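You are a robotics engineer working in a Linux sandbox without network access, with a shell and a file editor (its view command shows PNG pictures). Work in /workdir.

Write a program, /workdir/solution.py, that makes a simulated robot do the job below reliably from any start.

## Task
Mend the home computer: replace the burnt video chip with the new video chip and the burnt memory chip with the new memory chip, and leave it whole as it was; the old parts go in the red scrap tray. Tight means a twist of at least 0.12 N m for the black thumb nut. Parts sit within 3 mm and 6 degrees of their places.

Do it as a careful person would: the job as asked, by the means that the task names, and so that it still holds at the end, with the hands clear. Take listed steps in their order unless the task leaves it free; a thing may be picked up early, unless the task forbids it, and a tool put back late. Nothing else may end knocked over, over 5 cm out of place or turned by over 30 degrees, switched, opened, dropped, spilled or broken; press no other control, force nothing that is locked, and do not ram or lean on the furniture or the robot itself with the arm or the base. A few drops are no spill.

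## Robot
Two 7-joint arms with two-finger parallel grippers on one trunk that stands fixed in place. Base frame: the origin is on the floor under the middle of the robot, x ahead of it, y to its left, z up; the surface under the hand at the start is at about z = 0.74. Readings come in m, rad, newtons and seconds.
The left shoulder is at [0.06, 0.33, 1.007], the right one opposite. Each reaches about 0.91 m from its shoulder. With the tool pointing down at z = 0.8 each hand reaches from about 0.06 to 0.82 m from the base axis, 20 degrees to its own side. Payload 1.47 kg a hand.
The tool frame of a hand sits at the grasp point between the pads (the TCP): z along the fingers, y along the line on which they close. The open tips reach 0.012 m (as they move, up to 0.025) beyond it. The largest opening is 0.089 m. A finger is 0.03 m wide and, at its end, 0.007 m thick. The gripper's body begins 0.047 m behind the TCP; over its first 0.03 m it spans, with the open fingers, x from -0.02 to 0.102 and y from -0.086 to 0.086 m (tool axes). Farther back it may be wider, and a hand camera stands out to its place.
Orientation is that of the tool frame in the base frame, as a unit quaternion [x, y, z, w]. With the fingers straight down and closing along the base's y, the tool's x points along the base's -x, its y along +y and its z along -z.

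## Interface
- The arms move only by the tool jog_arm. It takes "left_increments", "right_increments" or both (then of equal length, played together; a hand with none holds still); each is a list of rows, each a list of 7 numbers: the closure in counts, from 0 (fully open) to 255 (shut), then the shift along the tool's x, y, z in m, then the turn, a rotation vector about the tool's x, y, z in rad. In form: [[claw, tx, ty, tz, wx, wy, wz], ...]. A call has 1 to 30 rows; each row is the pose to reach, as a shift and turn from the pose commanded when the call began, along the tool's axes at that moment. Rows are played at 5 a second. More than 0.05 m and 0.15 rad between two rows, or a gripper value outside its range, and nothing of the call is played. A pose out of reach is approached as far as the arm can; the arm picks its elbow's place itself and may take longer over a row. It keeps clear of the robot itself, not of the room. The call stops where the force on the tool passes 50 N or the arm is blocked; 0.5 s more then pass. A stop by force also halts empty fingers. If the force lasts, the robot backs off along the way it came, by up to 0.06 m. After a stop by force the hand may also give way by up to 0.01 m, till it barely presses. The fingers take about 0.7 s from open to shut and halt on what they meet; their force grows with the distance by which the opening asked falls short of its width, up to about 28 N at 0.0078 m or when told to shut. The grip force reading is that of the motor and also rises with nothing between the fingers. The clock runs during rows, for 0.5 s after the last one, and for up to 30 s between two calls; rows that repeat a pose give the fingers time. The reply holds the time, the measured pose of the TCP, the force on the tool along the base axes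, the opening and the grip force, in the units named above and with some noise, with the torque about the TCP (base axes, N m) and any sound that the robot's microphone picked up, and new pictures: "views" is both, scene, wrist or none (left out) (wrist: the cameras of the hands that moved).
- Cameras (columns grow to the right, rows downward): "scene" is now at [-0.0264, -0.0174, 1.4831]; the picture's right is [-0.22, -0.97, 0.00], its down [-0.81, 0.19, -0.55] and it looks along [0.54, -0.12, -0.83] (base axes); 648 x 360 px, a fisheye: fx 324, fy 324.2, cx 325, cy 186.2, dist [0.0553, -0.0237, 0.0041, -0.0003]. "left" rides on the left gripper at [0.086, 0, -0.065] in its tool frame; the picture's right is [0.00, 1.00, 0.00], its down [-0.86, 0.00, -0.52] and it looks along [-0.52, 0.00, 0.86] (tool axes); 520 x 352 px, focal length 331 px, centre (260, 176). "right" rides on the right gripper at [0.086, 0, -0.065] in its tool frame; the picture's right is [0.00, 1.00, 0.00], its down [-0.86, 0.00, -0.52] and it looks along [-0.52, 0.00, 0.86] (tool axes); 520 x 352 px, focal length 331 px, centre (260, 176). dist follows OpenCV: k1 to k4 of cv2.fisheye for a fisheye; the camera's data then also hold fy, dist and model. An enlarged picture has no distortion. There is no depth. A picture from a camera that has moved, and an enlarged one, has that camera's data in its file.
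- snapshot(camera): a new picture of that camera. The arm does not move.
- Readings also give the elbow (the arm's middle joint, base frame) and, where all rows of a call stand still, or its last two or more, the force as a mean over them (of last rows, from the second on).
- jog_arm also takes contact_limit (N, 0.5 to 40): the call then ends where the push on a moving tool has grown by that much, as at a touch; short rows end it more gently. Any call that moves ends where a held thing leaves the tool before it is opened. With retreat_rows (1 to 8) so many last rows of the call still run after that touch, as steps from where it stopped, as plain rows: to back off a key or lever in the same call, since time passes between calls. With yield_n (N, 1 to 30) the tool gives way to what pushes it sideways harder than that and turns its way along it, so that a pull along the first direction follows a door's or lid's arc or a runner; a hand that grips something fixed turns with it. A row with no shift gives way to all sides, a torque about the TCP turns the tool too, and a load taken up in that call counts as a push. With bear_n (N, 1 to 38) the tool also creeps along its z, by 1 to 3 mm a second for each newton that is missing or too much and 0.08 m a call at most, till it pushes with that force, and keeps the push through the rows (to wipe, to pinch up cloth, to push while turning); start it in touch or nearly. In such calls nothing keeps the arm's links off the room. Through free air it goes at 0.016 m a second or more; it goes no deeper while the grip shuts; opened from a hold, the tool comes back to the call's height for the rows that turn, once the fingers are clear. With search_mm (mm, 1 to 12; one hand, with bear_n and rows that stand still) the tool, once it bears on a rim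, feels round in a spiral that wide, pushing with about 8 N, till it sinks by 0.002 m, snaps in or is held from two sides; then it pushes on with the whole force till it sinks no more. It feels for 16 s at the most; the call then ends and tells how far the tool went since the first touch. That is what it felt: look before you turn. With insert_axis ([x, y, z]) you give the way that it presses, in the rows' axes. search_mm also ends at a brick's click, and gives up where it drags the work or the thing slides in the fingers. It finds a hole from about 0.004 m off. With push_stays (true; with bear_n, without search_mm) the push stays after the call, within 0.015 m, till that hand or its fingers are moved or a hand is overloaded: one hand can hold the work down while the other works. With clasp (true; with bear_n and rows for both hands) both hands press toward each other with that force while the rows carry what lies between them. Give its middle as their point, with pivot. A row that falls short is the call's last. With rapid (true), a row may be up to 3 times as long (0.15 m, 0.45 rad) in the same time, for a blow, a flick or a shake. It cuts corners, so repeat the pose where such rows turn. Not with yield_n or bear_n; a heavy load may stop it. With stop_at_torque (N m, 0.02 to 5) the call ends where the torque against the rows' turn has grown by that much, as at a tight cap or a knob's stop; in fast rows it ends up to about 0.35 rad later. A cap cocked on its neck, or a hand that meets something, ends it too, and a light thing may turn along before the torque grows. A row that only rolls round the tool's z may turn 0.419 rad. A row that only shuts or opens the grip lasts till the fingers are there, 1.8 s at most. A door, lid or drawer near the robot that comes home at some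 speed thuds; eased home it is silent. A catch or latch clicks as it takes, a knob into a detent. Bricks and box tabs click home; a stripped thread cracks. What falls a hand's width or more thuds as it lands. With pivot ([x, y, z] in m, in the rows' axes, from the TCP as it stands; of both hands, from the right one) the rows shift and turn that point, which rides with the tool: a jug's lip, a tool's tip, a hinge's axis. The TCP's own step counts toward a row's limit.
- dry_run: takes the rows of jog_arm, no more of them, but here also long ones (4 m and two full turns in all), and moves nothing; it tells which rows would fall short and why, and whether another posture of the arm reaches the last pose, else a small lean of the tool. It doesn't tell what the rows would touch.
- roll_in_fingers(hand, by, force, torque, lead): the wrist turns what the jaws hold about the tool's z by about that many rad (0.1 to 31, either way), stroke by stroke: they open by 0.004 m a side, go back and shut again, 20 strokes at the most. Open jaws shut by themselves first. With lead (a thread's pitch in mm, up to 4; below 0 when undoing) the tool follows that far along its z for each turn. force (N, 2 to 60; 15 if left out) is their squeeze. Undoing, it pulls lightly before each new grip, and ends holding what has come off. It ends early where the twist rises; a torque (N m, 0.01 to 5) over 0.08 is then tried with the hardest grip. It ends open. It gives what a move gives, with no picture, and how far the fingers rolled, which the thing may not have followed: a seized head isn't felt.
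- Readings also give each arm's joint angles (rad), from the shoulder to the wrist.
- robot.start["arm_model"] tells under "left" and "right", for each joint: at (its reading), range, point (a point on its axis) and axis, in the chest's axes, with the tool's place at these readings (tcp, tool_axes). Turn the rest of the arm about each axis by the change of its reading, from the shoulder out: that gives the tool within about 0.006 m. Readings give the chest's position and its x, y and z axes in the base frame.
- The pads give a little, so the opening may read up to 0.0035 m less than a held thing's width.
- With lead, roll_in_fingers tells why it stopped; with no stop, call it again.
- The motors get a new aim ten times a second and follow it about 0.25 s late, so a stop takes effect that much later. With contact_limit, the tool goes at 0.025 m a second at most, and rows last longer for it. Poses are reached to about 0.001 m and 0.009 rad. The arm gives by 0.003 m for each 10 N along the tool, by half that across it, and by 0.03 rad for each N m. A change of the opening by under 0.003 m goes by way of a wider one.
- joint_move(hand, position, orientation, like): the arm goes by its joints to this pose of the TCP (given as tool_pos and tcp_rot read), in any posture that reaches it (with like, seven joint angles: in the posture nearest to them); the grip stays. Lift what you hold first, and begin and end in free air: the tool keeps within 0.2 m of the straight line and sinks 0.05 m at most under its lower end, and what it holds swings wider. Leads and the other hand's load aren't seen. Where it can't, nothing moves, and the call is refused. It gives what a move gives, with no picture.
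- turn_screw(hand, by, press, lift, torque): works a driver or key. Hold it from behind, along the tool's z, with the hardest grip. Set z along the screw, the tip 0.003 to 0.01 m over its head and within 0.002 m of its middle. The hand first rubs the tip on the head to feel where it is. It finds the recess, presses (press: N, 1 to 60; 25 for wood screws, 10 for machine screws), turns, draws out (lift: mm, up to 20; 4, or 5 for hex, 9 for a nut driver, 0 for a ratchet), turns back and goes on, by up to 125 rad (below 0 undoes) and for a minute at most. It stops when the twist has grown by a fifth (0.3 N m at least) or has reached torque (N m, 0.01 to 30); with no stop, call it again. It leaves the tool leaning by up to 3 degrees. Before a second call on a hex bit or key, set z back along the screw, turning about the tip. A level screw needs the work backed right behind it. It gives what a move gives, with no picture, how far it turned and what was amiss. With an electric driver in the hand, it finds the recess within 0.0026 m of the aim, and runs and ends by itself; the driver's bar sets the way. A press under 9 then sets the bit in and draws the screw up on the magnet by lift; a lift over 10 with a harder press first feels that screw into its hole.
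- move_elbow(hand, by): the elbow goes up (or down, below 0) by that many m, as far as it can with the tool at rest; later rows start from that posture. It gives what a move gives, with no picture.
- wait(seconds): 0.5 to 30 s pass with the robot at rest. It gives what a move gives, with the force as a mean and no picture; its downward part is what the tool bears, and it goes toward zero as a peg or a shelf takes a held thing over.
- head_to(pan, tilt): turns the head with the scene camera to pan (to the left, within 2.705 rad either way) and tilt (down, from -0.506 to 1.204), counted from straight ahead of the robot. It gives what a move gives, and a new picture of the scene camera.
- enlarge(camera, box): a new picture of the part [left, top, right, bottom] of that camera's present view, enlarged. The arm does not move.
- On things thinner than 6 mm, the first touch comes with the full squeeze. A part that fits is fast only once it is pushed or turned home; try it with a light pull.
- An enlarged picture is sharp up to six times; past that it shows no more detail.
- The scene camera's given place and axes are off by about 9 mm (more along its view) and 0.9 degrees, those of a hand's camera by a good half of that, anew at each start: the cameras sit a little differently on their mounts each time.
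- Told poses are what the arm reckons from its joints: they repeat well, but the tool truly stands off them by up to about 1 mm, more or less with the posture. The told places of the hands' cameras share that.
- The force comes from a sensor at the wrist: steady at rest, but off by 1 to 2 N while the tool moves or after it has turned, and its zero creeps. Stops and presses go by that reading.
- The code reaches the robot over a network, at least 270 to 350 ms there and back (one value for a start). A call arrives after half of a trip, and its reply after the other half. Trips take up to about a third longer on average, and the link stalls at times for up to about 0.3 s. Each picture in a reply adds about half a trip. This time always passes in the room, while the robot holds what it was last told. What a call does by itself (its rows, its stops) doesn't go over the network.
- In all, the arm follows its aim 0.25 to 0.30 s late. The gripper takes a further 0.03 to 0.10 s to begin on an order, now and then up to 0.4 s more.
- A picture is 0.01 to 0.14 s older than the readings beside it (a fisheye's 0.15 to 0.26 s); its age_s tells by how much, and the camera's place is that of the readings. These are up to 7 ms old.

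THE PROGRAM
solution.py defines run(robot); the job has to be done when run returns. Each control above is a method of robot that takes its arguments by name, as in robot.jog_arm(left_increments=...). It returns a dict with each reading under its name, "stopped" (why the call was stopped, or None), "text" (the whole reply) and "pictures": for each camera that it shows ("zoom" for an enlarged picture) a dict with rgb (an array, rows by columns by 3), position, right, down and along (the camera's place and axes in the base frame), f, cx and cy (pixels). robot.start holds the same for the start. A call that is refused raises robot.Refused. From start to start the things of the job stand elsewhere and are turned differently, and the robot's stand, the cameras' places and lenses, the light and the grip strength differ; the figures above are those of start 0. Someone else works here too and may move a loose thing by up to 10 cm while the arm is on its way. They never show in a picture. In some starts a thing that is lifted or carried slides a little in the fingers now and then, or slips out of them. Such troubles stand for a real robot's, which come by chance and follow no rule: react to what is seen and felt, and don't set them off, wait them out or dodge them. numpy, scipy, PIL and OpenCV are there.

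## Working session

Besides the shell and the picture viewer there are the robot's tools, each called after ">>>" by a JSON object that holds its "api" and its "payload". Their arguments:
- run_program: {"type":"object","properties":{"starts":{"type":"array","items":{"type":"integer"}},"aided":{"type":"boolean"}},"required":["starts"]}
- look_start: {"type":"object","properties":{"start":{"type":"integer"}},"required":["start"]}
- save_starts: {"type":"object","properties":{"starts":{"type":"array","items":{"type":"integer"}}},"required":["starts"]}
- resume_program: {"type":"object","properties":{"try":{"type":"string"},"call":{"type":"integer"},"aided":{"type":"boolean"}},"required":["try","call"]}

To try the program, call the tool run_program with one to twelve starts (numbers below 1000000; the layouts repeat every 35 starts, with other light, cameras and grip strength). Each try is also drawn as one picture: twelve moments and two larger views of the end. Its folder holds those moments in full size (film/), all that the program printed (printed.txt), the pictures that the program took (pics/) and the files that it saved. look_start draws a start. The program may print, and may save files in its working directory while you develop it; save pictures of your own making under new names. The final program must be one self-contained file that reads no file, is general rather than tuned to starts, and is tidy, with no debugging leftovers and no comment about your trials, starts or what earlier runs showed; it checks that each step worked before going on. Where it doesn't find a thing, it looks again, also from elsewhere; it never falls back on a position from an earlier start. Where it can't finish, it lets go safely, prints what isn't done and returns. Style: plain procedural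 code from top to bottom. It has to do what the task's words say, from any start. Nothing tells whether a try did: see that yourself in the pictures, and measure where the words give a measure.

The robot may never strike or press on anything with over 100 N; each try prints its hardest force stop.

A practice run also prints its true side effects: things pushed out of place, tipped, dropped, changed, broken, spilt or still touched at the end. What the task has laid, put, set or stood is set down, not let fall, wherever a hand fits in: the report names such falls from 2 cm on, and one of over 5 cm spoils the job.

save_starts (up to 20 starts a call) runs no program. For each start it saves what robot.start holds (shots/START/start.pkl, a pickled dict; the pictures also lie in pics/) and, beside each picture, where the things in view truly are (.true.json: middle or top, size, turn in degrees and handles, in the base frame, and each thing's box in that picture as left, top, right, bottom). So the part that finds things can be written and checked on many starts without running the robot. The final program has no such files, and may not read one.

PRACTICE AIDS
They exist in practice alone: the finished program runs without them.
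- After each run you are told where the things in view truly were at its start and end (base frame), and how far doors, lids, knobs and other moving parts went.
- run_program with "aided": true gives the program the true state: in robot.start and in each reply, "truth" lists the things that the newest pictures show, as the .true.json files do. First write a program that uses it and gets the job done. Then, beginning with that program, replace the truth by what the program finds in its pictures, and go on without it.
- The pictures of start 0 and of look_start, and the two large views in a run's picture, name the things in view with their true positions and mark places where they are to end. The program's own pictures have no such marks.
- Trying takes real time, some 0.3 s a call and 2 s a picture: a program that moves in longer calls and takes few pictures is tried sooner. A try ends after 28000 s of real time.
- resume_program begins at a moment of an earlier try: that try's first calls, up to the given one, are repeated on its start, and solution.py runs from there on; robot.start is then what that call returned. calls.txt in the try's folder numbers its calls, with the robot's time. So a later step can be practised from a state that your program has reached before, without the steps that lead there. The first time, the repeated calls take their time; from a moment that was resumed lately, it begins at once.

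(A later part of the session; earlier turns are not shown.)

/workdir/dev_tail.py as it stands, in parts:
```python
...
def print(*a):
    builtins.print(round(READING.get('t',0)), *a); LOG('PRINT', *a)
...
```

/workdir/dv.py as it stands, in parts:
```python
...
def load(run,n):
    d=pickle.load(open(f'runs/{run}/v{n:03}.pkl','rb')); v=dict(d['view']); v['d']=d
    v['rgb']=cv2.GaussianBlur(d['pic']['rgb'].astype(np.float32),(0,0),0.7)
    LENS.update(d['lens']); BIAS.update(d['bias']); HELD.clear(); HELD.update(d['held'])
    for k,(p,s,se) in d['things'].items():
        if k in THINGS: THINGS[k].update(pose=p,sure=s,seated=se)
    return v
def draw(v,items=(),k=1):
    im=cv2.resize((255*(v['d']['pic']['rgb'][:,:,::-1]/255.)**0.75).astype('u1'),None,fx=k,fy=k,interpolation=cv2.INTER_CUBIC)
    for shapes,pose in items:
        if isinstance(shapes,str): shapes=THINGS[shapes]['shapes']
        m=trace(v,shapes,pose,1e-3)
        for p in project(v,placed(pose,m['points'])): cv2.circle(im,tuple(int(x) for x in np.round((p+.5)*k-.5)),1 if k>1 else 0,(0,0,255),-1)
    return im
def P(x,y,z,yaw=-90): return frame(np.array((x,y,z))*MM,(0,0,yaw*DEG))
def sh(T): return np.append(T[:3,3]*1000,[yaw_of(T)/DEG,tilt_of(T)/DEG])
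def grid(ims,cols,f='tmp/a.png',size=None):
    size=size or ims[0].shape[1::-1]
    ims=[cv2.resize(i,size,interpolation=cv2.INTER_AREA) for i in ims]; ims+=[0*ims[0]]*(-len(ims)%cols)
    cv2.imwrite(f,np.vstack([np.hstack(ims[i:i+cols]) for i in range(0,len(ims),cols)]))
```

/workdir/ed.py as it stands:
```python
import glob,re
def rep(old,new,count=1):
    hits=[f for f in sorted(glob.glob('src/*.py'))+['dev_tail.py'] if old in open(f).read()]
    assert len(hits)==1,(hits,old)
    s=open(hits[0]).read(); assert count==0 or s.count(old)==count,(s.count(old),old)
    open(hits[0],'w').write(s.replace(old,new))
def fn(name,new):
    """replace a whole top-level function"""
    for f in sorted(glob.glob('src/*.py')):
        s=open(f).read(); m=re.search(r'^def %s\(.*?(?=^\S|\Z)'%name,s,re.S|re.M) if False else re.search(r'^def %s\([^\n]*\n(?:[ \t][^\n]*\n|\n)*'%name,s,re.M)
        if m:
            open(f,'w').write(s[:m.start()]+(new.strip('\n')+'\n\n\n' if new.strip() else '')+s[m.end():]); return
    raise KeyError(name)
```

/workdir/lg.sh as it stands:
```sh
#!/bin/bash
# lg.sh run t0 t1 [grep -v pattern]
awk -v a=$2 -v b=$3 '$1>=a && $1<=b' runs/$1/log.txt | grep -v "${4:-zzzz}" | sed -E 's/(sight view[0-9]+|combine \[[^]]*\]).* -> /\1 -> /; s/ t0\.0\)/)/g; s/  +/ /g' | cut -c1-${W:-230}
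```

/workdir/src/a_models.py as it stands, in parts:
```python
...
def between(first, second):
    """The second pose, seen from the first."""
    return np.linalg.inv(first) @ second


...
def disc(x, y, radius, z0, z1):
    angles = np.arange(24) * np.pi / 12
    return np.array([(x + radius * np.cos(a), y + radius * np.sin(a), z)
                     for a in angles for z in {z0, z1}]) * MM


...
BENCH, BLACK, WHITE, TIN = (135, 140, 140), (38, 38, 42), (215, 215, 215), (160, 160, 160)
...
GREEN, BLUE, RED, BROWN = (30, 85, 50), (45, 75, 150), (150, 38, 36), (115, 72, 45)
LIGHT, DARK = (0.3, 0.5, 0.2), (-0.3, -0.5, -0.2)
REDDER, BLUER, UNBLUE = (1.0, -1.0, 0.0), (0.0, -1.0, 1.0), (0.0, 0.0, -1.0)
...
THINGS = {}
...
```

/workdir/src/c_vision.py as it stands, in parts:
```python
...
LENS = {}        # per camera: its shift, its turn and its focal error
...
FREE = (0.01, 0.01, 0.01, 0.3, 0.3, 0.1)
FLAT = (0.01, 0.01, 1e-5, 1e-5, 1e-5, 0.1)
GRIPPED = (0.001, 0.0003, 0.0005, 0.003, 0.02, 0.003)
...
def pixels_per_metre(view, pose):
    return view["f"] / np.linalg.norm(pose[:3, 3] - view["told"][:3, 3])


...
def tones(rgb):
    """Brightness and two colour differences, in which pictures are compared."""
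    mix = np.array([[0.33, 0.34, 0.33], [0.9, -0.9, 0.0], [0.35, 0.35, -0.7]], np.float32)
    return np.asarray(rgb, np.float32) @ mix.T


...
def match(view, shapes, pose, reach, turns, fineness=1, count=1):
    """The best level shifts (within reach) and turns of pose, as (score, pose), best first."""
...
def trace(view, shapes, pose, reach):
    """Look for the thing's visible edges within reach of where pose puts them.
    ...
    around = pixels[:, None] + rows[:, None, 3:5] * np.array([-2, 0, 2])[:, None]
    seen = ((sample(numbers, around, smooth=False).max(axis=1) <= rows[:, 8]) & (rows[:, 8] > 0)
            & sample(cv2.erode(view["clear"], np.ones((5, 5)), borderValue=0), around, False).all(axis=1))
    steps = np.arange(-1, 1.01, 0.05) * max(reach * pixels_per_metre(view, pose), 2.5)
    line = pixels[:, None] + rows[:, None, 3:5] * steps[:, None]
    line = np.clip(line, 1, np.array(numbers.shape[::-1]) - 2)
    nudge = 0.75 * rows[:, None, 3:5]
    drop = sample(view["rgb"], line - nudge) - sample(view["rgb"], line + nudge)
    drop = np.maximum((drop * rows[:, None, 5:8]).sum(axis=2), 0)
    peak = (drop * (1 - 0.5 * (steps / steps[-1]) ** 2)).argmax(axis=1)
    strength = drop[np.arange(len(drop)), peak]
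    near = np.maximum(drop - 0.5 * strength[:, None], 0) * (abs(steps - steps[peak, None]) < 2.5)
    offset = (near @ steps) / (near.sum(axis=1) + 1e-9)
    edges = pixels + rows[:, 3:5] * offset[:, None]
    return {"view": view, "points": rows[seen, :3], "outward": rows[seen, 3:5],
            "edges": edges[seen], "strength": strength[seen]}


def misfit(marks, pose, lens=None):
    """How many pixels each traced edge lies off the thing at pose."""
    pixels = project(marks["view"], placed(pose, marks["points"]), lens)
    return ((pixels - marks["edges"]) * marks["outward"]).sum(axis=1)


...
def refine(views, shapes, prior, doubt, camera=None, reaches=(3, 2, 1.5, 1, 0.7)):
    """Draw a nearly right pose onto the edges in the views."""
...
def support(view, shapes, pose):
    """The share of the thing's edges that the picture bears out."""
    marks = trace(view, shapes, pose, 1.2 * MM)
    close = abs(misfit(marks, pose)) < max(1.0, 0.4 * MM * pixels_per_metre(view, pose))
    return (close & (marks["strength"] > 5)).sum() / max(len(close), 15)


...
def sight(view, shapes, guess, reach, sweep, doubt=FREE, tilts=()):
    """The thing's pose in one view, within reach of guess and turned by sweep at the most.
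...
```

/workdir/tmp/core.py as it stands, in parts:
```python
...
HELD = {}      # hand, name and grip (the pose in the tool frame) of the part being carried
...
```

```bash
cd /workdir; ls runs; ls runs/012_start12 | head -30; ./lg.sh 012_start12 0 3000 "sight\|combine" | head -150
```

```text
003_start0
004_start3
005_start3
006_start3
006_start34
006_start8
007_start3
007_start8
008_start3
009_start3
010_start3
011_start0
011_start19
011_start6
012_start12
012_start17
012_start24
012_start6
calls.txt
film
film.png
log.txt
moves.txt
pics
printed.txt
s0044.pkl
s0077.pkl
s0111.pkl
s0143.pkl
s0182.pkl
s0200.pkl
s0218.pkl
s0256.pkl
s0304.pkl
s0329.pkl
s0341.pkl
s0370.pkl
s0401.pkl
s0425.pkl
s0447.pkl
s0485.pkl
s0509.pkl
s0552.pkl
s0595.pkl
s0629.pkl
s0663.pkl
s0697.pkl
s0752.pkl
 0.0 > get_bearings 
 9.3 candidates [view2] [..] -> [(671.7 55.8 740.0 y-90.0) (635.7 -289.2 740.0 y-90.0)] 
 9.3 > calibrate right
 45.3 calibrate right -> (664.9 68.0 740.0 y-90.0) [ 0.2 -4.1 2.7 1.6 -4.4 6.6 -3.6] bias [ 0. 0. -0.8] T[[665 68 777] y-90.0 t0 z[0.752, 0.801]] 
 45.3 > calibrate left
 83.5 calibrate left -> (665.1 68.3 740.0 y-89.9) [ 0.1 -2. 3.5 -3.9 -12.5 -5.3 3.8] bias [ 0. 0. -0.7] T[[665 68 777] y-90.0 t0 z[0.752, 0.801]] 
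 83.5 candidates [view2 view3 view4] [..] -> [(834.4 -37.2 740.0 y-90.0)] cpu3.7
 83.5 candidates [view2 view3 view4] [..] -> [(837.4 103.8 740.0 y-90.0) (837.4 -61.2 740.0 y-90.0) (834.4 -40.2 740.0 y-90.0) (837.4 -19.2 740.0 y-90.0)] cpu2.8
 83.5 candidates [view2 view3 view4] [..] -> [(761.6 -92.3 740.0 y-90.0) (802.3 -354.3 740.0 y-75.0) (800.0 88.3 740.0 y-90.0) (291.9 50.0 740.0 y90.0)] cpu3.3
 83.5 candidates [view2 view3 view4] [..] -> [(762.7 197.4 740.0 y-90.0) (303.1 -129.3 740.0 y90.0) (303.1 -93.9 740.0 y90.0) (304.7 -19.9 740.0 y90.0)] cpu6.1
 83.5 get_bearings -> None scrap tray(834.4 -37.2 740.0 y-90.0) chip pad(837.4 103.8 740.0 y-90.0) new video chip(761.6 -92.3 740.0 y-90.0) new memory chip(762.7 197.4 740.0 y-90.0){'left': array([ 0. , 0. , -0.7]), 'right': array
 83.5 >>> take_off far left nut call 44 real 143
 107.5 examine far left nut (713.1 130.4 783.0 y-89.9) True -> (713.2 130.4 783.0 y-82.6) T[[713 130 791] y-90.0 t0 z[0.783, 0.799]] T[[713 6 791] y-90.0 t0 z[0.783, 0.799]] T[[617 6 791] y-90.0 t0 z[0.783, 0.799]] 
 107.5 plan_proper_grip far left nut -> [left (713.1 130.4 811.0 y-89.9 t-0.0) 0.0200] 
 182.8 unscrew left -> None 
 182.8 take far left nut [..] -> None (0.2 -0.2 27.7 y0.1 t-0.2) op 0.0196 
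 191.7 set_down (697.8 249.0 767.7 y-89.8 t-0.2) -> None 
 191.7 >>> take_off far right nut call 77 real 277
 198.1 examine far right nut (713.2 6.4 783.0 y-89.9) True -> (713.3 6.0 783.0 y-91.1) T[[698 249 748] y-125.0 t0 z[0.74, 0.756]] T[[713 6 791] y-90.0 t0 z[0.783, 0.799]] T[[617 6 791] y-90.0 t0 z[0.783, 0.799]] 
 198.1 plan_proper_grip far right nut -> [left (712.3 6.8 811.0 y-89.9 t-2.5) 0.0200] 
 279.3 unscrew left -> None 
 279.3 take far right nut [..] -> None (-1.0 -0.1 27.5 y-0.1 t-2.6) op 0.0185 
 289.1 set_down (517.0 20.7 767.5 y-90.0 t-2.6) -> None 
 289.1 >>> take_off near nut call 111 real 412
 293.0 examine near nut (617.2 6.2 783.0 y-89.9) True -> (617.1 6.3 783.0 y-104.7) T[[698 249 748] y-125.0 t0 z[0.74, 0.756]] T[[518 18 748] y-68.0 t0 z[0.74, 0.756]] T[[617 6 791] y-90.0 t0 z[0.783, 0.799]] 
 293.0 plan_proper_grip near nut -> [left (617.2 6.2 811.0 y-89.9 t-0.0) 0.0200] 
 367.6 unscrew left -> None 
 367.6 take near nut [..] -> None (-0.2 -0.3 28.0 y0.1 t-0.4) op 0.0185 
 376.6 set_down (511.8 -38.2 768.0 y-89.8 t-0.4) -> None 
 376.6 >>> take_off shield call 143 real 515
 385.9 examine shield (665.1 68.3 752.0 y-89.9) True -> None T[[665 68 777] y-90.0 t0 z[0.752, 0.801]] 
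 390.8 candidates [view20] [..] -> [..] 
 398.6 candidates [view21 view22 view23] [..] -> [(468.4 -7.2 740.0 y-180.0)] cpu4.3
 409.6 examine shield (468.4 -7.2 740.0 y-180.0) -> None T[[665 68 777] y-90.0 t0 z[0.752, 0.801]] cpu4.3
 423.1 candidates [view25] [..] -> [..] 
 427.9 candidates [view26] [..] -> [..] 
 432.6 candidates [view27] [..] -> [..] 
 437.1 candidates [view28] [..] -> [..] 
 449.6 candidates [view29] [..] -> [..] 
 455.0 candidates [view30] [..] -> [..] 
 455.0 PRINT Setback: the shield is nowhere to be seen
 455.0 >>> take_off shield call 182 real 602
 460.4 examine shield (665.1 68.3 752.0 y-89.9) True -> (665.1 68.6 752.0 y-90.0) T[[665 68 777] y-90.0 t0 z[0.752, 0.801]] 
 460.4 plan_proper_grip shield -> [left (665.1 68.3 811.1 y-89.9 t-0.0) 0.0040] 
 480.6 take shield [..] -> None (-0.2 0.5 59.3 y-0.1 t-0.2) op 0.004 
 490.9 set_down (590.5 304.9 799.3 y-90.0 t-0.2) -> None 
 490.9 >>> take_off heat sink call 200 real 639
 495.5 examine heat sink (701.1 72.3 758.0 y-89.9) True -> (701.1 72.0 758.0 y-89.9) T[[701 72 767] y-90.0 t0 z[0.758, 0.776]] 
 495.5 plan_proper_grip heat sink -> [left (701.1 72.3 790.0 y-89.9 t-0.0) 0.0220] 
 507.3 take heat sink [..] -> None (0.4 -0.4 31.7 y-0.2 t-0.2) op 0.022 
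 518.4 set_down (520.8 87.5 771.7 y-90.1 t-0.2) -> None 
 518.4 >>> scrap burnt video chip call 218 real 663
 532.3 examine scrap tray (834.4 -37.2 740.0 y-90.0) False -> (839.5 -33.9 740.0 y-89.9) T[[840 -35 751] y-90.0 t0 z[0.74, 0.762]] 
 545.5 examine burnt video chip (701.1 72.3 753.0 y-89.9) True -> (701.9 72.2 753.0 y-86.7) T[[701 72 758] y-90.0 t0 z[0.753, 0.762]] 
 545.5 plan_proper_grip burnt video chip -> [left (701.1 72.3 783.2 y-89.9 t-0.0) 0.0160] 
 555.4 take burnt video chip [..] -> None (0.9 0.3 30.8 y-0.2 t-0.4) op 0.0141 
 564.9 examine scrap tray (839.5 -33.9 740.0 y-89.9) True -> (839.6 -35.0 740.0 y-89.9) T[[840 -35 751] y-90.0 t0 z[0.74, 0.762]] 
 564.9 plan_tray_place -> (829.6 -13.5 783.3 y-30.2 t-35.3) 
 574.0 set_down (829.6 -13.5 783.3 y-30.2 t-35.3) -> None 
 584.9 examine burnt video chip (844.9 -22.3 744.0 y-29.9) False -> (849.5 -24.7 744.0 y-29.4) T[[850 -25 749] y-29.0 t0 z[0.744, 0.753]] 
 584.9 >>> fit new video chip call 256 real 730
 602.4 examine new video chip (761.6 -92.3 740.0 y-90.0) False -> (775.2 -62.9 740.0 y-84.4) T[[775 -64 745] y-84.0 t0 z[0.74, 0.749]] 
 602.4 plan_proper_grip new video chip -> None 
 602.4 plan_any_grip new video chip [..] -> [right (764.5 -64.0 766.1 y5.6 t-12.0) 0.0510] 
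 611.5 take new video chip [..] -> None (3.0 -2.6 26.7 y89.9 t-12.2) op 0.0508 
 622.7 set_down (452.5 69.9 765.5 y-0.0 t-12.2) -> None 
 632.3 examine new video chip (464.7 71.7 740.0 y-90.3) False -> (464.5 69.2 740.0 y-90.4) T[[464 69 745] y-90.0 t0 z[0.74, 0.749]] 
 632.3 plan_proper_grip new video chip -> [left (464.5 69.2 770.2 y-90.4 t-0.0) 0.0160] 
 649.4 take new video chip [..] -> None (0.0 0.0 29.8 y0.3 t-0.4) op 0.0141 
 656.6 inspect_grip -> True (-0.4 0.1 31.0 y0.0 t-0.5)(701.2 72.6 768.7 y-89.7 t0.4)T[[701 73 773] y-90.0 t0 z[0.768, 0.778]] 
 663.2 insert -> True 
 670.2 examine new video chip (701.1 72.3 753.0 y-89.9) True -> (701.1 72.3 753.0 y-90.1) T[[701 72 758] y-90.0 t0 z[0.753, 0.762]] 
 670.2 >>> fit heat sink call 304 real 815
 674.5 examine heat sink (521.0 88.0 740.0 y-89.9) True -> (520.7 87.3 740.0 y-90.0) T[[521 88 749] y-90.0 t0 z[0.74, 0.758]] 
 674.5 plan_proper_grip heat sink -> [left (520.7 87.3 772.0 y-90.0 t-0.0) 0.0220] 
 685.1 take heat sink [..] -> None (-0.2 -0.2 31.9 y-0.1 t-0.2) op 0.022 
 691.5 inspect_grip -> True (-0.6 0.1 32.4 y-0.3 t-0.2)(699.7 72.2 773.9 y-89.9 t0.2)T[[700 72 784] y-90.0 t0 z[0.775, 0.793]] 
 698.6 insert -> True 
 703.8 examine heat sink (701.1 72.3 758.0 y-89.9) True -> (701.0 71.9 758.0 y-89.9) T[[701 72 767] y-90.0 t0 z[0.758, 0.776]] 
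 703.8 >>> take_off clock board call 329 real 850
 707.4 examine clock board (630.1 74.3 761.0 y-89.9) True -> (629.8 74.1 761.0 y-89.9) T[[630 74 769] y-90.0 t0 z[0.761, 0.776]] 
 707.4 plan_proper_grip clock board -> [left (630.1 72.3 793.9 y-89.9 t-0.0) 0.0240] 
 714.4 take clock board [..] -> None (-1.7 -0.1 32.8 y-0.2 t-0.3) op 0.024 
 722.0 set_down (510.1 87.5 772.8 y-90.2 t-0.3) -> None 
 722.0 >>> scrap burnt memory chip call 341 real 868
 725.0 examine burnt memory chip (630.1 74.3 753.0 y-89.9) True -> (630.1 74.3 753.0 y-89.9) T[[630 74 758] y-90.0 t0 z[0.753, 0.762]] 
 725.0 plan_proper_grip burnt memory chip -> [left (630.1 74.3 783.2 y-89.9 t-0.0) 0.0160] 
 735.3 take burnt memory chip [..] -> None (0.8 0.1 30.2 y0.1 t-0.0) op 0.0141 
 742.0 examine scrap tray (839.6 -35.0 740.0 y-89.9) True -> (840.0 -35.6 740.0 y-89.8) T[[840 -35 751] y-90.0 t0 z[0.74, 0.762]] 
 742.0 plan_tray_place -> (825.9 -54.1 777.9 y-14.9 t-42.0) 
 753.0 set_down (825.9 -54.1 777.9 y-14.9 t-42.0) -> None 
 772.8 examine burnt memory chip (846.0 -58.8 744.0 y-15.0) False -> (850.9 -59.5 744.0 y-14.4) T[[851 -60 749] y-14.0 t0 z[0.744, 0.753]] 
 772.8 >>> fit new memory chip call 370 real 919
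 789.1 examine new memory chip (762.7 197.4 740.0 y-90.0) False -> (764.2 199.5 740.0 y-91.4) T[[764 199 745] y-91.0 t0 z[0.74, 0.749]] 
 789.1 plan_proper_grip new memory chip -> [left (764.2 199.5 770.2 y-91.4 t-0.0) 0.0160] 
 802.0 take new memory chip [..] -> None (-0.0 0.3 30.1 y-0.3 t-0.3) op 0.0141 
 808.9 inspect_grip -> True (-0.1 0.1 31.3 y-0.2 t-0.3)(630.2 75.4 768.6 y-90.5 t0.2)T[[630 75 774] y-91.0 t0 z[0.769, 0.778]] 
 815.5 insert -> True 
 820.6 examine new memory chip (630.1 74.3 753.0 y-89.9) True -> (630.2 74.1 753.0 y-90.0) T[[630 74 758] y-90.0 t0 z[0.753, 0.762]] 
 820.6 >>> fit clock board call 401 real 965
 824.2 examine clock board (510.3 89.1 740.0 y-90.1) True -> (510.3 88.8 740.0 y-90.0) T[[510 89 747] y-90.0 t0 z[0.74, 0.755]] 
 824.2 plan_proper_grip clock board -> [left (510.3 86.8 772.9 y-90.0 t-0.0) 0.0240] 
 833.9 take clock board [..] -> None (-2.9 0.1 32.0 y0.0 t-0.4) op 0.024 
 838.3 inspect_grip -> True (-3.7 -0.0 33.0 y-0.3 t-0.5)(630.7 74.4 776.4 y-89.6 t0.1)T[[630 74 784] y-90.0 t0 z[0.777, 0.792]] 
 845.0 insert -> True 
 851.0 examine clock board (630.1 74.3 761.0 y-89.9) True -> (630.3 74.2 761.0 y-90.2) T[[630 74 769] y-90.0 t0 z[0.761, 0.776]] 
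 851.0 >>> fit shield call 425 real 994
 855.2 examine shield (590.8 306.4 740.0 y-89.8) True -> (591.2 305.7 740.0 y-89.8) T[[591 306 764] y-90.0 t0 z[0.74, 0.788]] 
 855.2 plan_proper_grip shield -> [left (591.2 305.7 799.1 y-89.8 t-0.0) 0.0040] 
 866.9 take shield [..] -> None (-0.3 0.4 60.2 y-0.0 t-0.4) op 0.004 
 873.9 inspect_grip -> False (-0.3 0.4 60.2 y-0.0 t-0.4)(665.8 68.5 776.5 y-89.9 t0.1)T[[666 68 801] y-90.0 t0 z[0.777, 0.826]] 
 873.9 insert -> False 
 873.9 PRINT Setback: the shield needs a better grip
 884.9 set_down (590.3 304.7 800.2 y-90.0 t-0.4) -> None 
 884.9 >>> fit shield call 447 real 1027
 892.9 examine shield (591.5 305.1 740.0 y-89.8) True -> None T[[591 305 764] y-90.0 t0 z[0.74, 0.788]] 
 898.1 candidates [view65] [..] -> [..] 
 904.9 candidates [view66 view67 view68] [..] -> [(468.4 -7.2 740.0 y-180.0)] cpu4.4
 915.7 examine shield (468.4 -7.2 740.0 y-180.0) -> None T[[591 305 764] y-90.0 t0 z[0.74, 0.788]] cpu4.5
 930.1 candidates [view70] [..] -> [..] 
 935.0 candidates [view71] [..] -> [..] 
 940.2 candidates [view72] [..] -> [..] 
 945.4 candidates [view73] [..] -> [..] 
 956.4 candidates [view74] [..] -> [..] 
 961.1 candidates [view75] [..] -> [..] 
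 961.1 PRINT Setback: the shield is nowhere to be seen
 961.1 >>> fit shield call 485 real 1111
 971.0 examine shield (591.5 305.1 740.0 y-89.8) True -> (591.4 304.7 740.0 y-89.8) T[[591 305 764] y-90.0 t0 z[0.74, 0.788]] 
 971.0 plan_proper_grip shield -> [left (591.4 304.7 799.1 y-89.8) 0.0040] 
 979.5 take shield [..] -> None (0.3 -0.4 58.8 y0.3 t-0.3) op 0.004 
 988.4 inspect_grip -> True (0.1 -0.1 59.3 y0.0 t-0.3)(665.3 68.5 776.0 y-89.6 t0.3)T[[665 68 801] y-90.0 t0 z[0.776, 0.825]] 
 996.1 insert -> True 
1002.0 examine shield (665.1 68.3 752.0 y-89.9) True -> (665.1 68.2 752.0 y-89.4) T[[665 68 777] y-90.0 t0 z[0.752, 0.801]] 
1002.0 >>> fit far left nut call 509 real 1159
1008.4 examine far left nut (699.0 249.5 740.0 y-89.9) True -> (698.7 248.6 740.0 y-82.3) T[[698 249 748] y-125.0 t0 z[0.74, 0.756]] T[[512 -38 748] y-158.0 t0 z[0.74, 0.756]] 
1008.4 plan_proper_grip far left nut -> [left (698.7 248.6 768.0 y-82.3 t-0.0) 0.0200] 
1020.3 take far left nut [..] -> None (0.7 0.3 27.8 y-0.3 t-0.2) op 0.02 
1025.2 inspect_grip -> True (-3.8 -0.0 30.8 y-0.3 t-2.5)(711.8 135.3 803.1 y-89.9 t2.6)T[[712 131 814] y-132.0 t0 z[0.806, 0.822]] T[[512 -38 748] y-158.0 t0 z[0.74, 0.756]] 
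1050.2 inspect_grip -> False (-11.4 0.1 35.7 y-0.3 t-8.9)(712.9 135.4 792.5 y-89.8 t5.9)T[[713 125 809] y-132.0 t2 z[0.801, 0.818]] T[[512 -38 748] y-158.0 t0 z[0.74, 0.756]] 
1050.2 insert -> False 
1050.2 PRINT Setback: the far left nut needs a better grip
1060.0 set_down (698.2 243.1 777.0 y-90.2 t-8.9) -> None 
1060.0 >>> fit far left nut call 552 real 1223
1067.4 examine far left nut (697.8 247.4 740.0 y-89.7) True -> (697.6 238.8 741.6 y-98.3 t7.2) T[[698 237 748] y-132.0 t0 z[0.74, 0.756]] T[[512 -38 748] y-158.0 t0 z[0.74, 0.756]] 
1067.4 plan_proper_grip far left nut -> None 
1067.4 plan_any_grip far left nut [..] -> [left (699.4 237.7 767.2 y-97.9 t-4.2) 0.0200] 
1076.6 take far left nut [..] -> None (-1.9 -0.3 25.5 y0.1 t-6.2) op 0.0191 
1084.8 set_down (697.7 249.7 765.5 y-89.9 t-6.2) -> None 
1092.7 examine far left nut (698.2 247.4 740.0 y-89.9) False -> None T[[697 247 748] y-114.0 t0 z[0.74, 0.756]] T[[512 -38 748] y-158.0 t0 z[0.74, 0.756]] 
1097.3 candidates [view86] [..] [0] -> [(698.3 243.8 740.0 y0.0) (724.1 520.1 740.0 y0.0)] 
```

View /workdir/start0/pics/000_scene.png

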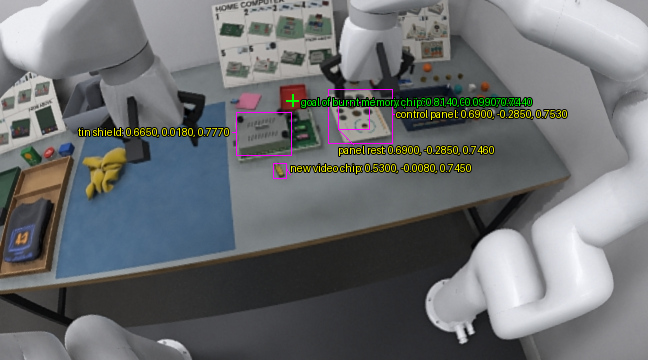

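```bash
cd /workdir && grep -h "sight\|examine" runs/012_start*/log.txt | head -5; for r in 12 17 24 6; do echo $r; grep -B4 "examine.*nut\|inspect_grip.*thumb" runs/012_start$r/log.txt | grep -o "sight view[0-9]*" | grep -o "[0-9]*" | tr '\n' ' '; echo; done
cat > tmp/q.py <<'E'
exec(open('dv.py').read())
ims=[]
for r,n in (('12',15),('12',16),('12',17),('12',79),('12',80),('12',81),('12',82),('12',83),('17',15),('24',16),('6',17),('12',85)):
    v=load('012_start'+r,n); ims.append(draw(v))
grid(ims,4,size=(420,284))
E
python3 tmp/q.py
```

```text
  19.0    sight view5 [..] (671.4 54.3 740.0 y-92.0 t0.0) 0.0400 0.2618 -> (665.3 65.3 745.1 y-89.6 t0.1) sup 0.95 like 0.52 
  29.1    sight view6 [..] (665.3 65.3 740.0 y-89.6 t0.0) 0.0400 0.2618 -> (667.4 66.0 744.0 y-89.5 t0.2) sup 0.96 like 0.66 
  33.7    sight view7 [..] (665.3 65.3 740.0 y-89.6 t0.0) 0.0400 0.2618 -> (664.9 65.2 744.2 y-89.6 t0.1) sup 0.98 like 0.50 
  39.6    sight view8 [..] (665.3 65.3 740.0 y-89.6 t0.0) 0.0400 0.2618 -> (662.3 67.1 743.9 y-89.6 t0.1) sup 0.93 like 0.55 
  45.3    sight view9 [..] (665.3 65.3 740.0 y-89.6 t0.0) 0.0400 0.2618 -> (662.8 70.1 744.1 y-89.5 t0.1) sup 0.97 like 0.50 
12
15 16 17 79 83 84 85 87 88 89 90 91 92 93 94 95 96 97 98 99 100 101 102 104 105 109 110 111 112 114 115 116 118 119 120 122 123 124 125 
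17
15 16 17 19 20 21 
24
15 16 17 19 20 21 
6
15 16 17 19 20 21 22 23 24 26 27 
```

View /workdir/tmp/a.png

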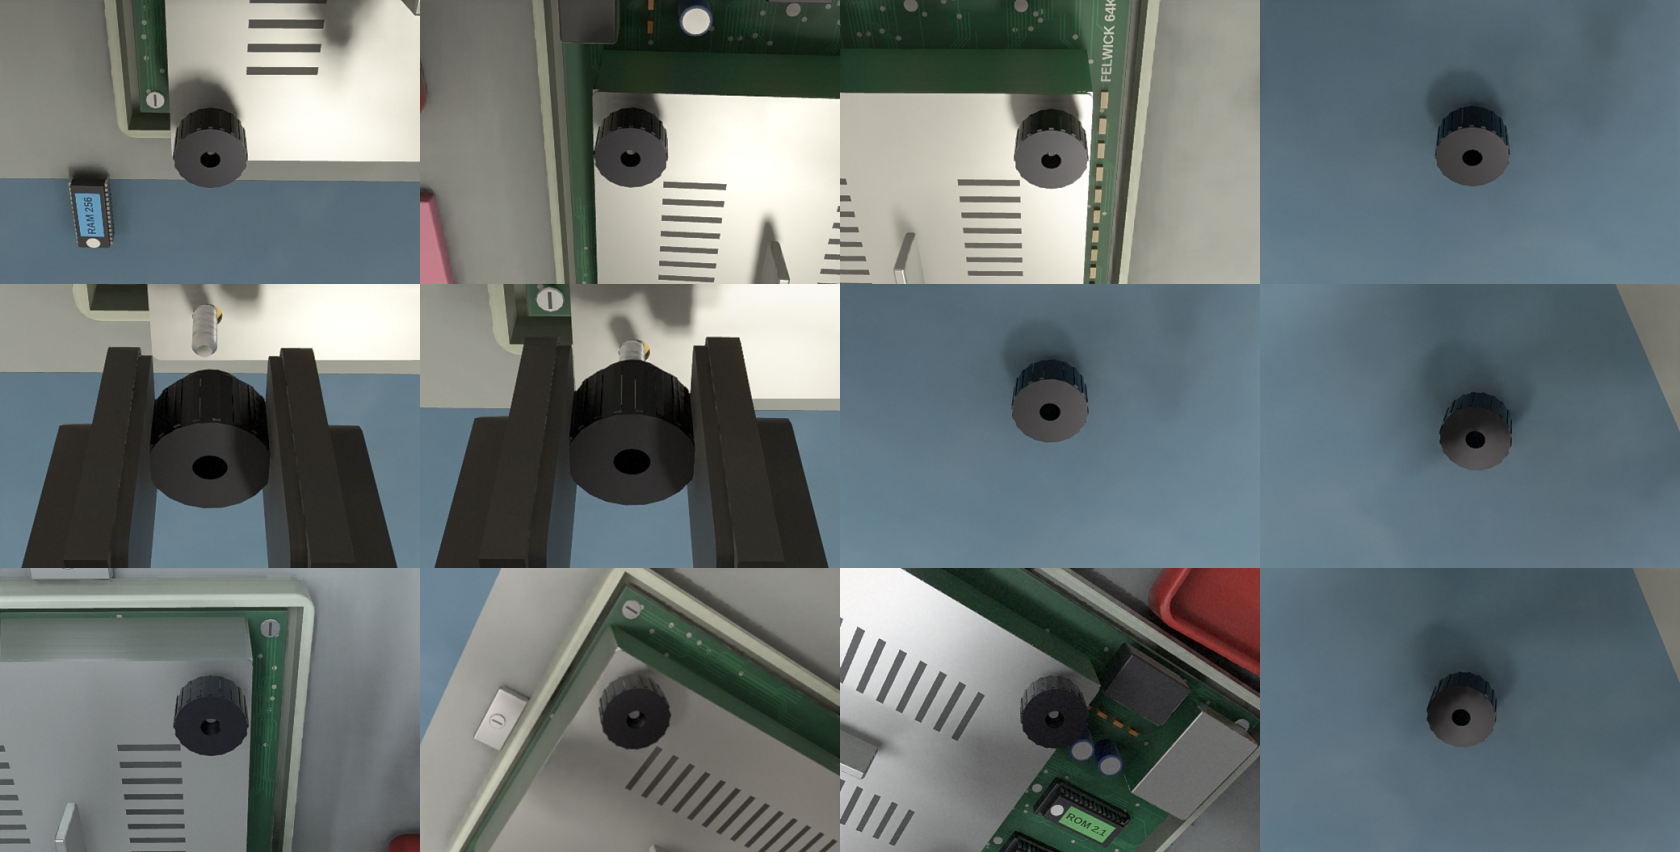

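```bash
cd /workdir && cat > tmp/q.py <<'E'
exec(open('dv.py').read())
ims=[]
v=load('012_start12',80); s=THINGS['near nut']['shapes']
e=v['tool']@HELD['grip']
ims.append(draw(v,[(s,e)],2))
m=match(v,s,e,0.008,[0])[0]; print(m[0],sh(between(e,m[1])))
p=sight(v,s,e,0.008,0,GRIPPED); print(sh(between(e,p)),support(v,s,p),support(v,s,e))
ims.append(draw(v,[(s,p)],2))
print(sh(e),[t for t in v['d']['truth'] if 'nut' in t['name']])
v=load('012_start12',79); ims.append(draw(v,[(s,P(698,249,740))],2))
v=load('012_start17',15); ims.append(draw(v,[(s,THINGS['far left nut']['pose'])],2))
grid(ims,2,size=(832,563))
E
python3 tmp/q.py
```

```text
0.7874876 [-2.71  0.01 -0.   -0.    0.  ]
[-4.56  0.27 -2.91 -0.01  2.6 ] 0.762962962962963 0.6356589147286822
[711.47 130.81 806.   -89.85   0.12] [{'name': 'black thumb nut', 'centre': [0.712, 0.131, 0.814], 'size': [0.02, 0.02, 0.016], 'yaw': -132.0, 'tilt': 0, 'foot_top_z': [0.806, 0.822]}, {'name': 'black thumb nut', 'centre': [0.512, -0.038, 0.748], 'size': [0.02, 0.02, 0.016], 'yaw': -158.0, 'tilt': 0, 'foot_top_z': [0.74, 0.756]}]
```

View /workdir/tmp/a.png

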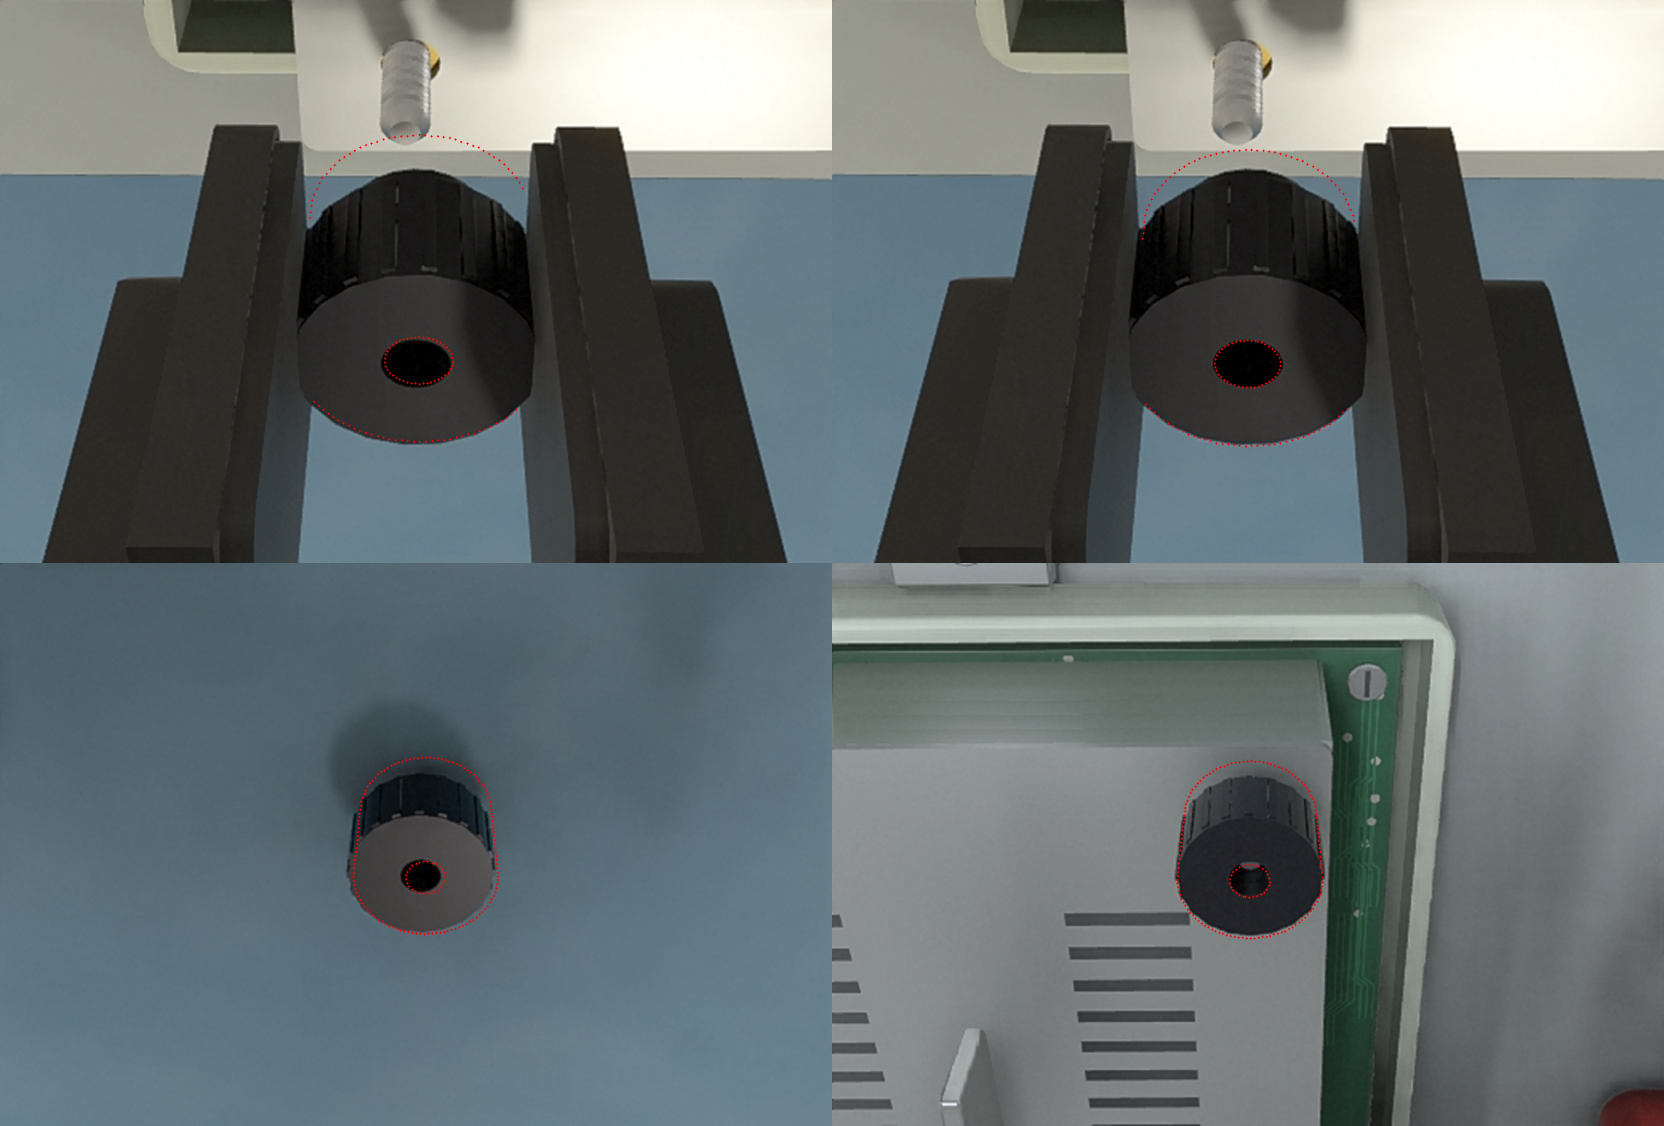

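```bash
cd /workdir && python3 - <<'E'
from ed import *
rep('''    drop = np.maximum((drop * rows[:, None, 5:8]).sum(axis=2), 0)
''','''    drop = np.where(rows[:, 5:8].any(axis=1)[:, None], np.maximum((drop * rows[:, None, 5:8]).sum(axis=2), 0),
                    np.linalg.norm(tones(drop), axis=2))
''')
rep('''LIGHT, DARK = (0.3, 0.5, 0.2), (-0.3, -0.5, -0.2)''','''LIGHT, DARK, ANY_TINT = (0.3, 0.5, 0.2), (-0.3, -0.5, -0.2), (0.0, 0.0, 0.0)''')
E
cat > tmp/q.py <<'E'
exec(open('dv.py').read())
def shapes(r,h,c,hole): return [(disc(0,0,c,0,h),(26,26,29),ANY_TINT),(disc(0,0,r,h,16),(26,26,29),ANY_TINT),(disc(0,0,r,16,16),BLACK,ANY_TINT),(disc(0,0,hole,16,16),(12,12,12),DARK)]
cases=[]
v=load('012_start12',80); cases.append((v,v['tool']@HELD['grip'],(0.001,0.001,0.0003,1e-5,1e-5,1e-5),dict(LENS)))
for r,n,nm in (('12',15,'far left nut'),('12',16,'far right nut'),('12',17,'near nut'),('12',79,'far left nut'),('17',15,'far left nut'),('24',16,'far left nut')):
    v=load('012_start'+r,n); cases.append((v,THINGS[nm]['pose'],FLAT,dict(LENS)))
def score(p):
    s=shapes(*p); t=[]
    for v,e,d,L in cases:
        LENS.update(L); q=refine([v],s,e,d,reaches=(1.5,1,0.7)); m=trace(v,s,q,1e-3); err=misfit(m,q)/pixels_per_metre(v,q)*1000
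        t.append(np.mean(np.minimum(abs(err),0.5)))
    return np.mean(t)
p=[9.8,5,6,2.75]
for it in range(2):
  for i,st in enumerate((0.1,0.3,0.4,0.1)):
    c=[(score(p[:i]+[p[i]+k*st]+p[i+1:]),p[i]+k*st) for k in range(-3,4)]; p[i]=min(c)[1]; print(p,min(c)[0])
ims=[]
for v,e,d,L in cases[:6]:
    LENS.update(L); s=shapes(*p); q=refine([v],s,e,d,reaches=(1.5,1,0.7)); print(sh(between(e,q)),support(v,s,q), sh(between(e,refine([v],s,e,FREE)))); ims.append(draw(v,[(s,q)],2))
grid(ims,3,size=(624,422))
E
python3 tmp/q.py
```

```text
[10.0, 5, 6, 2.75] 0.14871784738983165
[10.0, 5.0, 6, 2.75] 0.14871784738983165
[10.0, 5.0, 6.4, 2.75] 0.14663834394809855
[10.0, 5.0, 6.4, 2.75] 0.14663834394809855
[10.0, 5.0, 6.4, 2.75] 0.14663834394809855
[10.0, 5.0, 6.4, 2.75] 0.14663834394809855
[10.0, 5.0, 6.4, 2.75] 0.14663834394809855
[10.0, 5.0, 6.4, 2.75] 0.14663834394809855
[-0.17  0.24  0.14 -0.    0.  ] 0.9255813953488372 [-0.11  0.32  0.19 -1.17  0.31]
[ 0.    0.09  0.   -0.26  0.  ] 0.868421052631579 [0.69 0.04 0.87 0.16 0.33]
[0.39 0.07 0.   1.24 0.  ] 0.8315789473684211 [ 0.87 -0.02  0.64  2.5   0.4 ]
[-0.02 -0.14  0.   -0.16  0.  ] 0.8473684210526315 [ 0.41 -0.17  0.52  0.82  0.26]
[ 0.82 -0.3   0.   -0.27  0.  ] 0.9210526315789473 [ 0.99 -0.25  0.21 -2.94  0.18]
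[-0.45  0.01  0.    2.52  0.  ] 0.7760416666666666 [-0.74  0.05  0.18  2.79  0.79]
```

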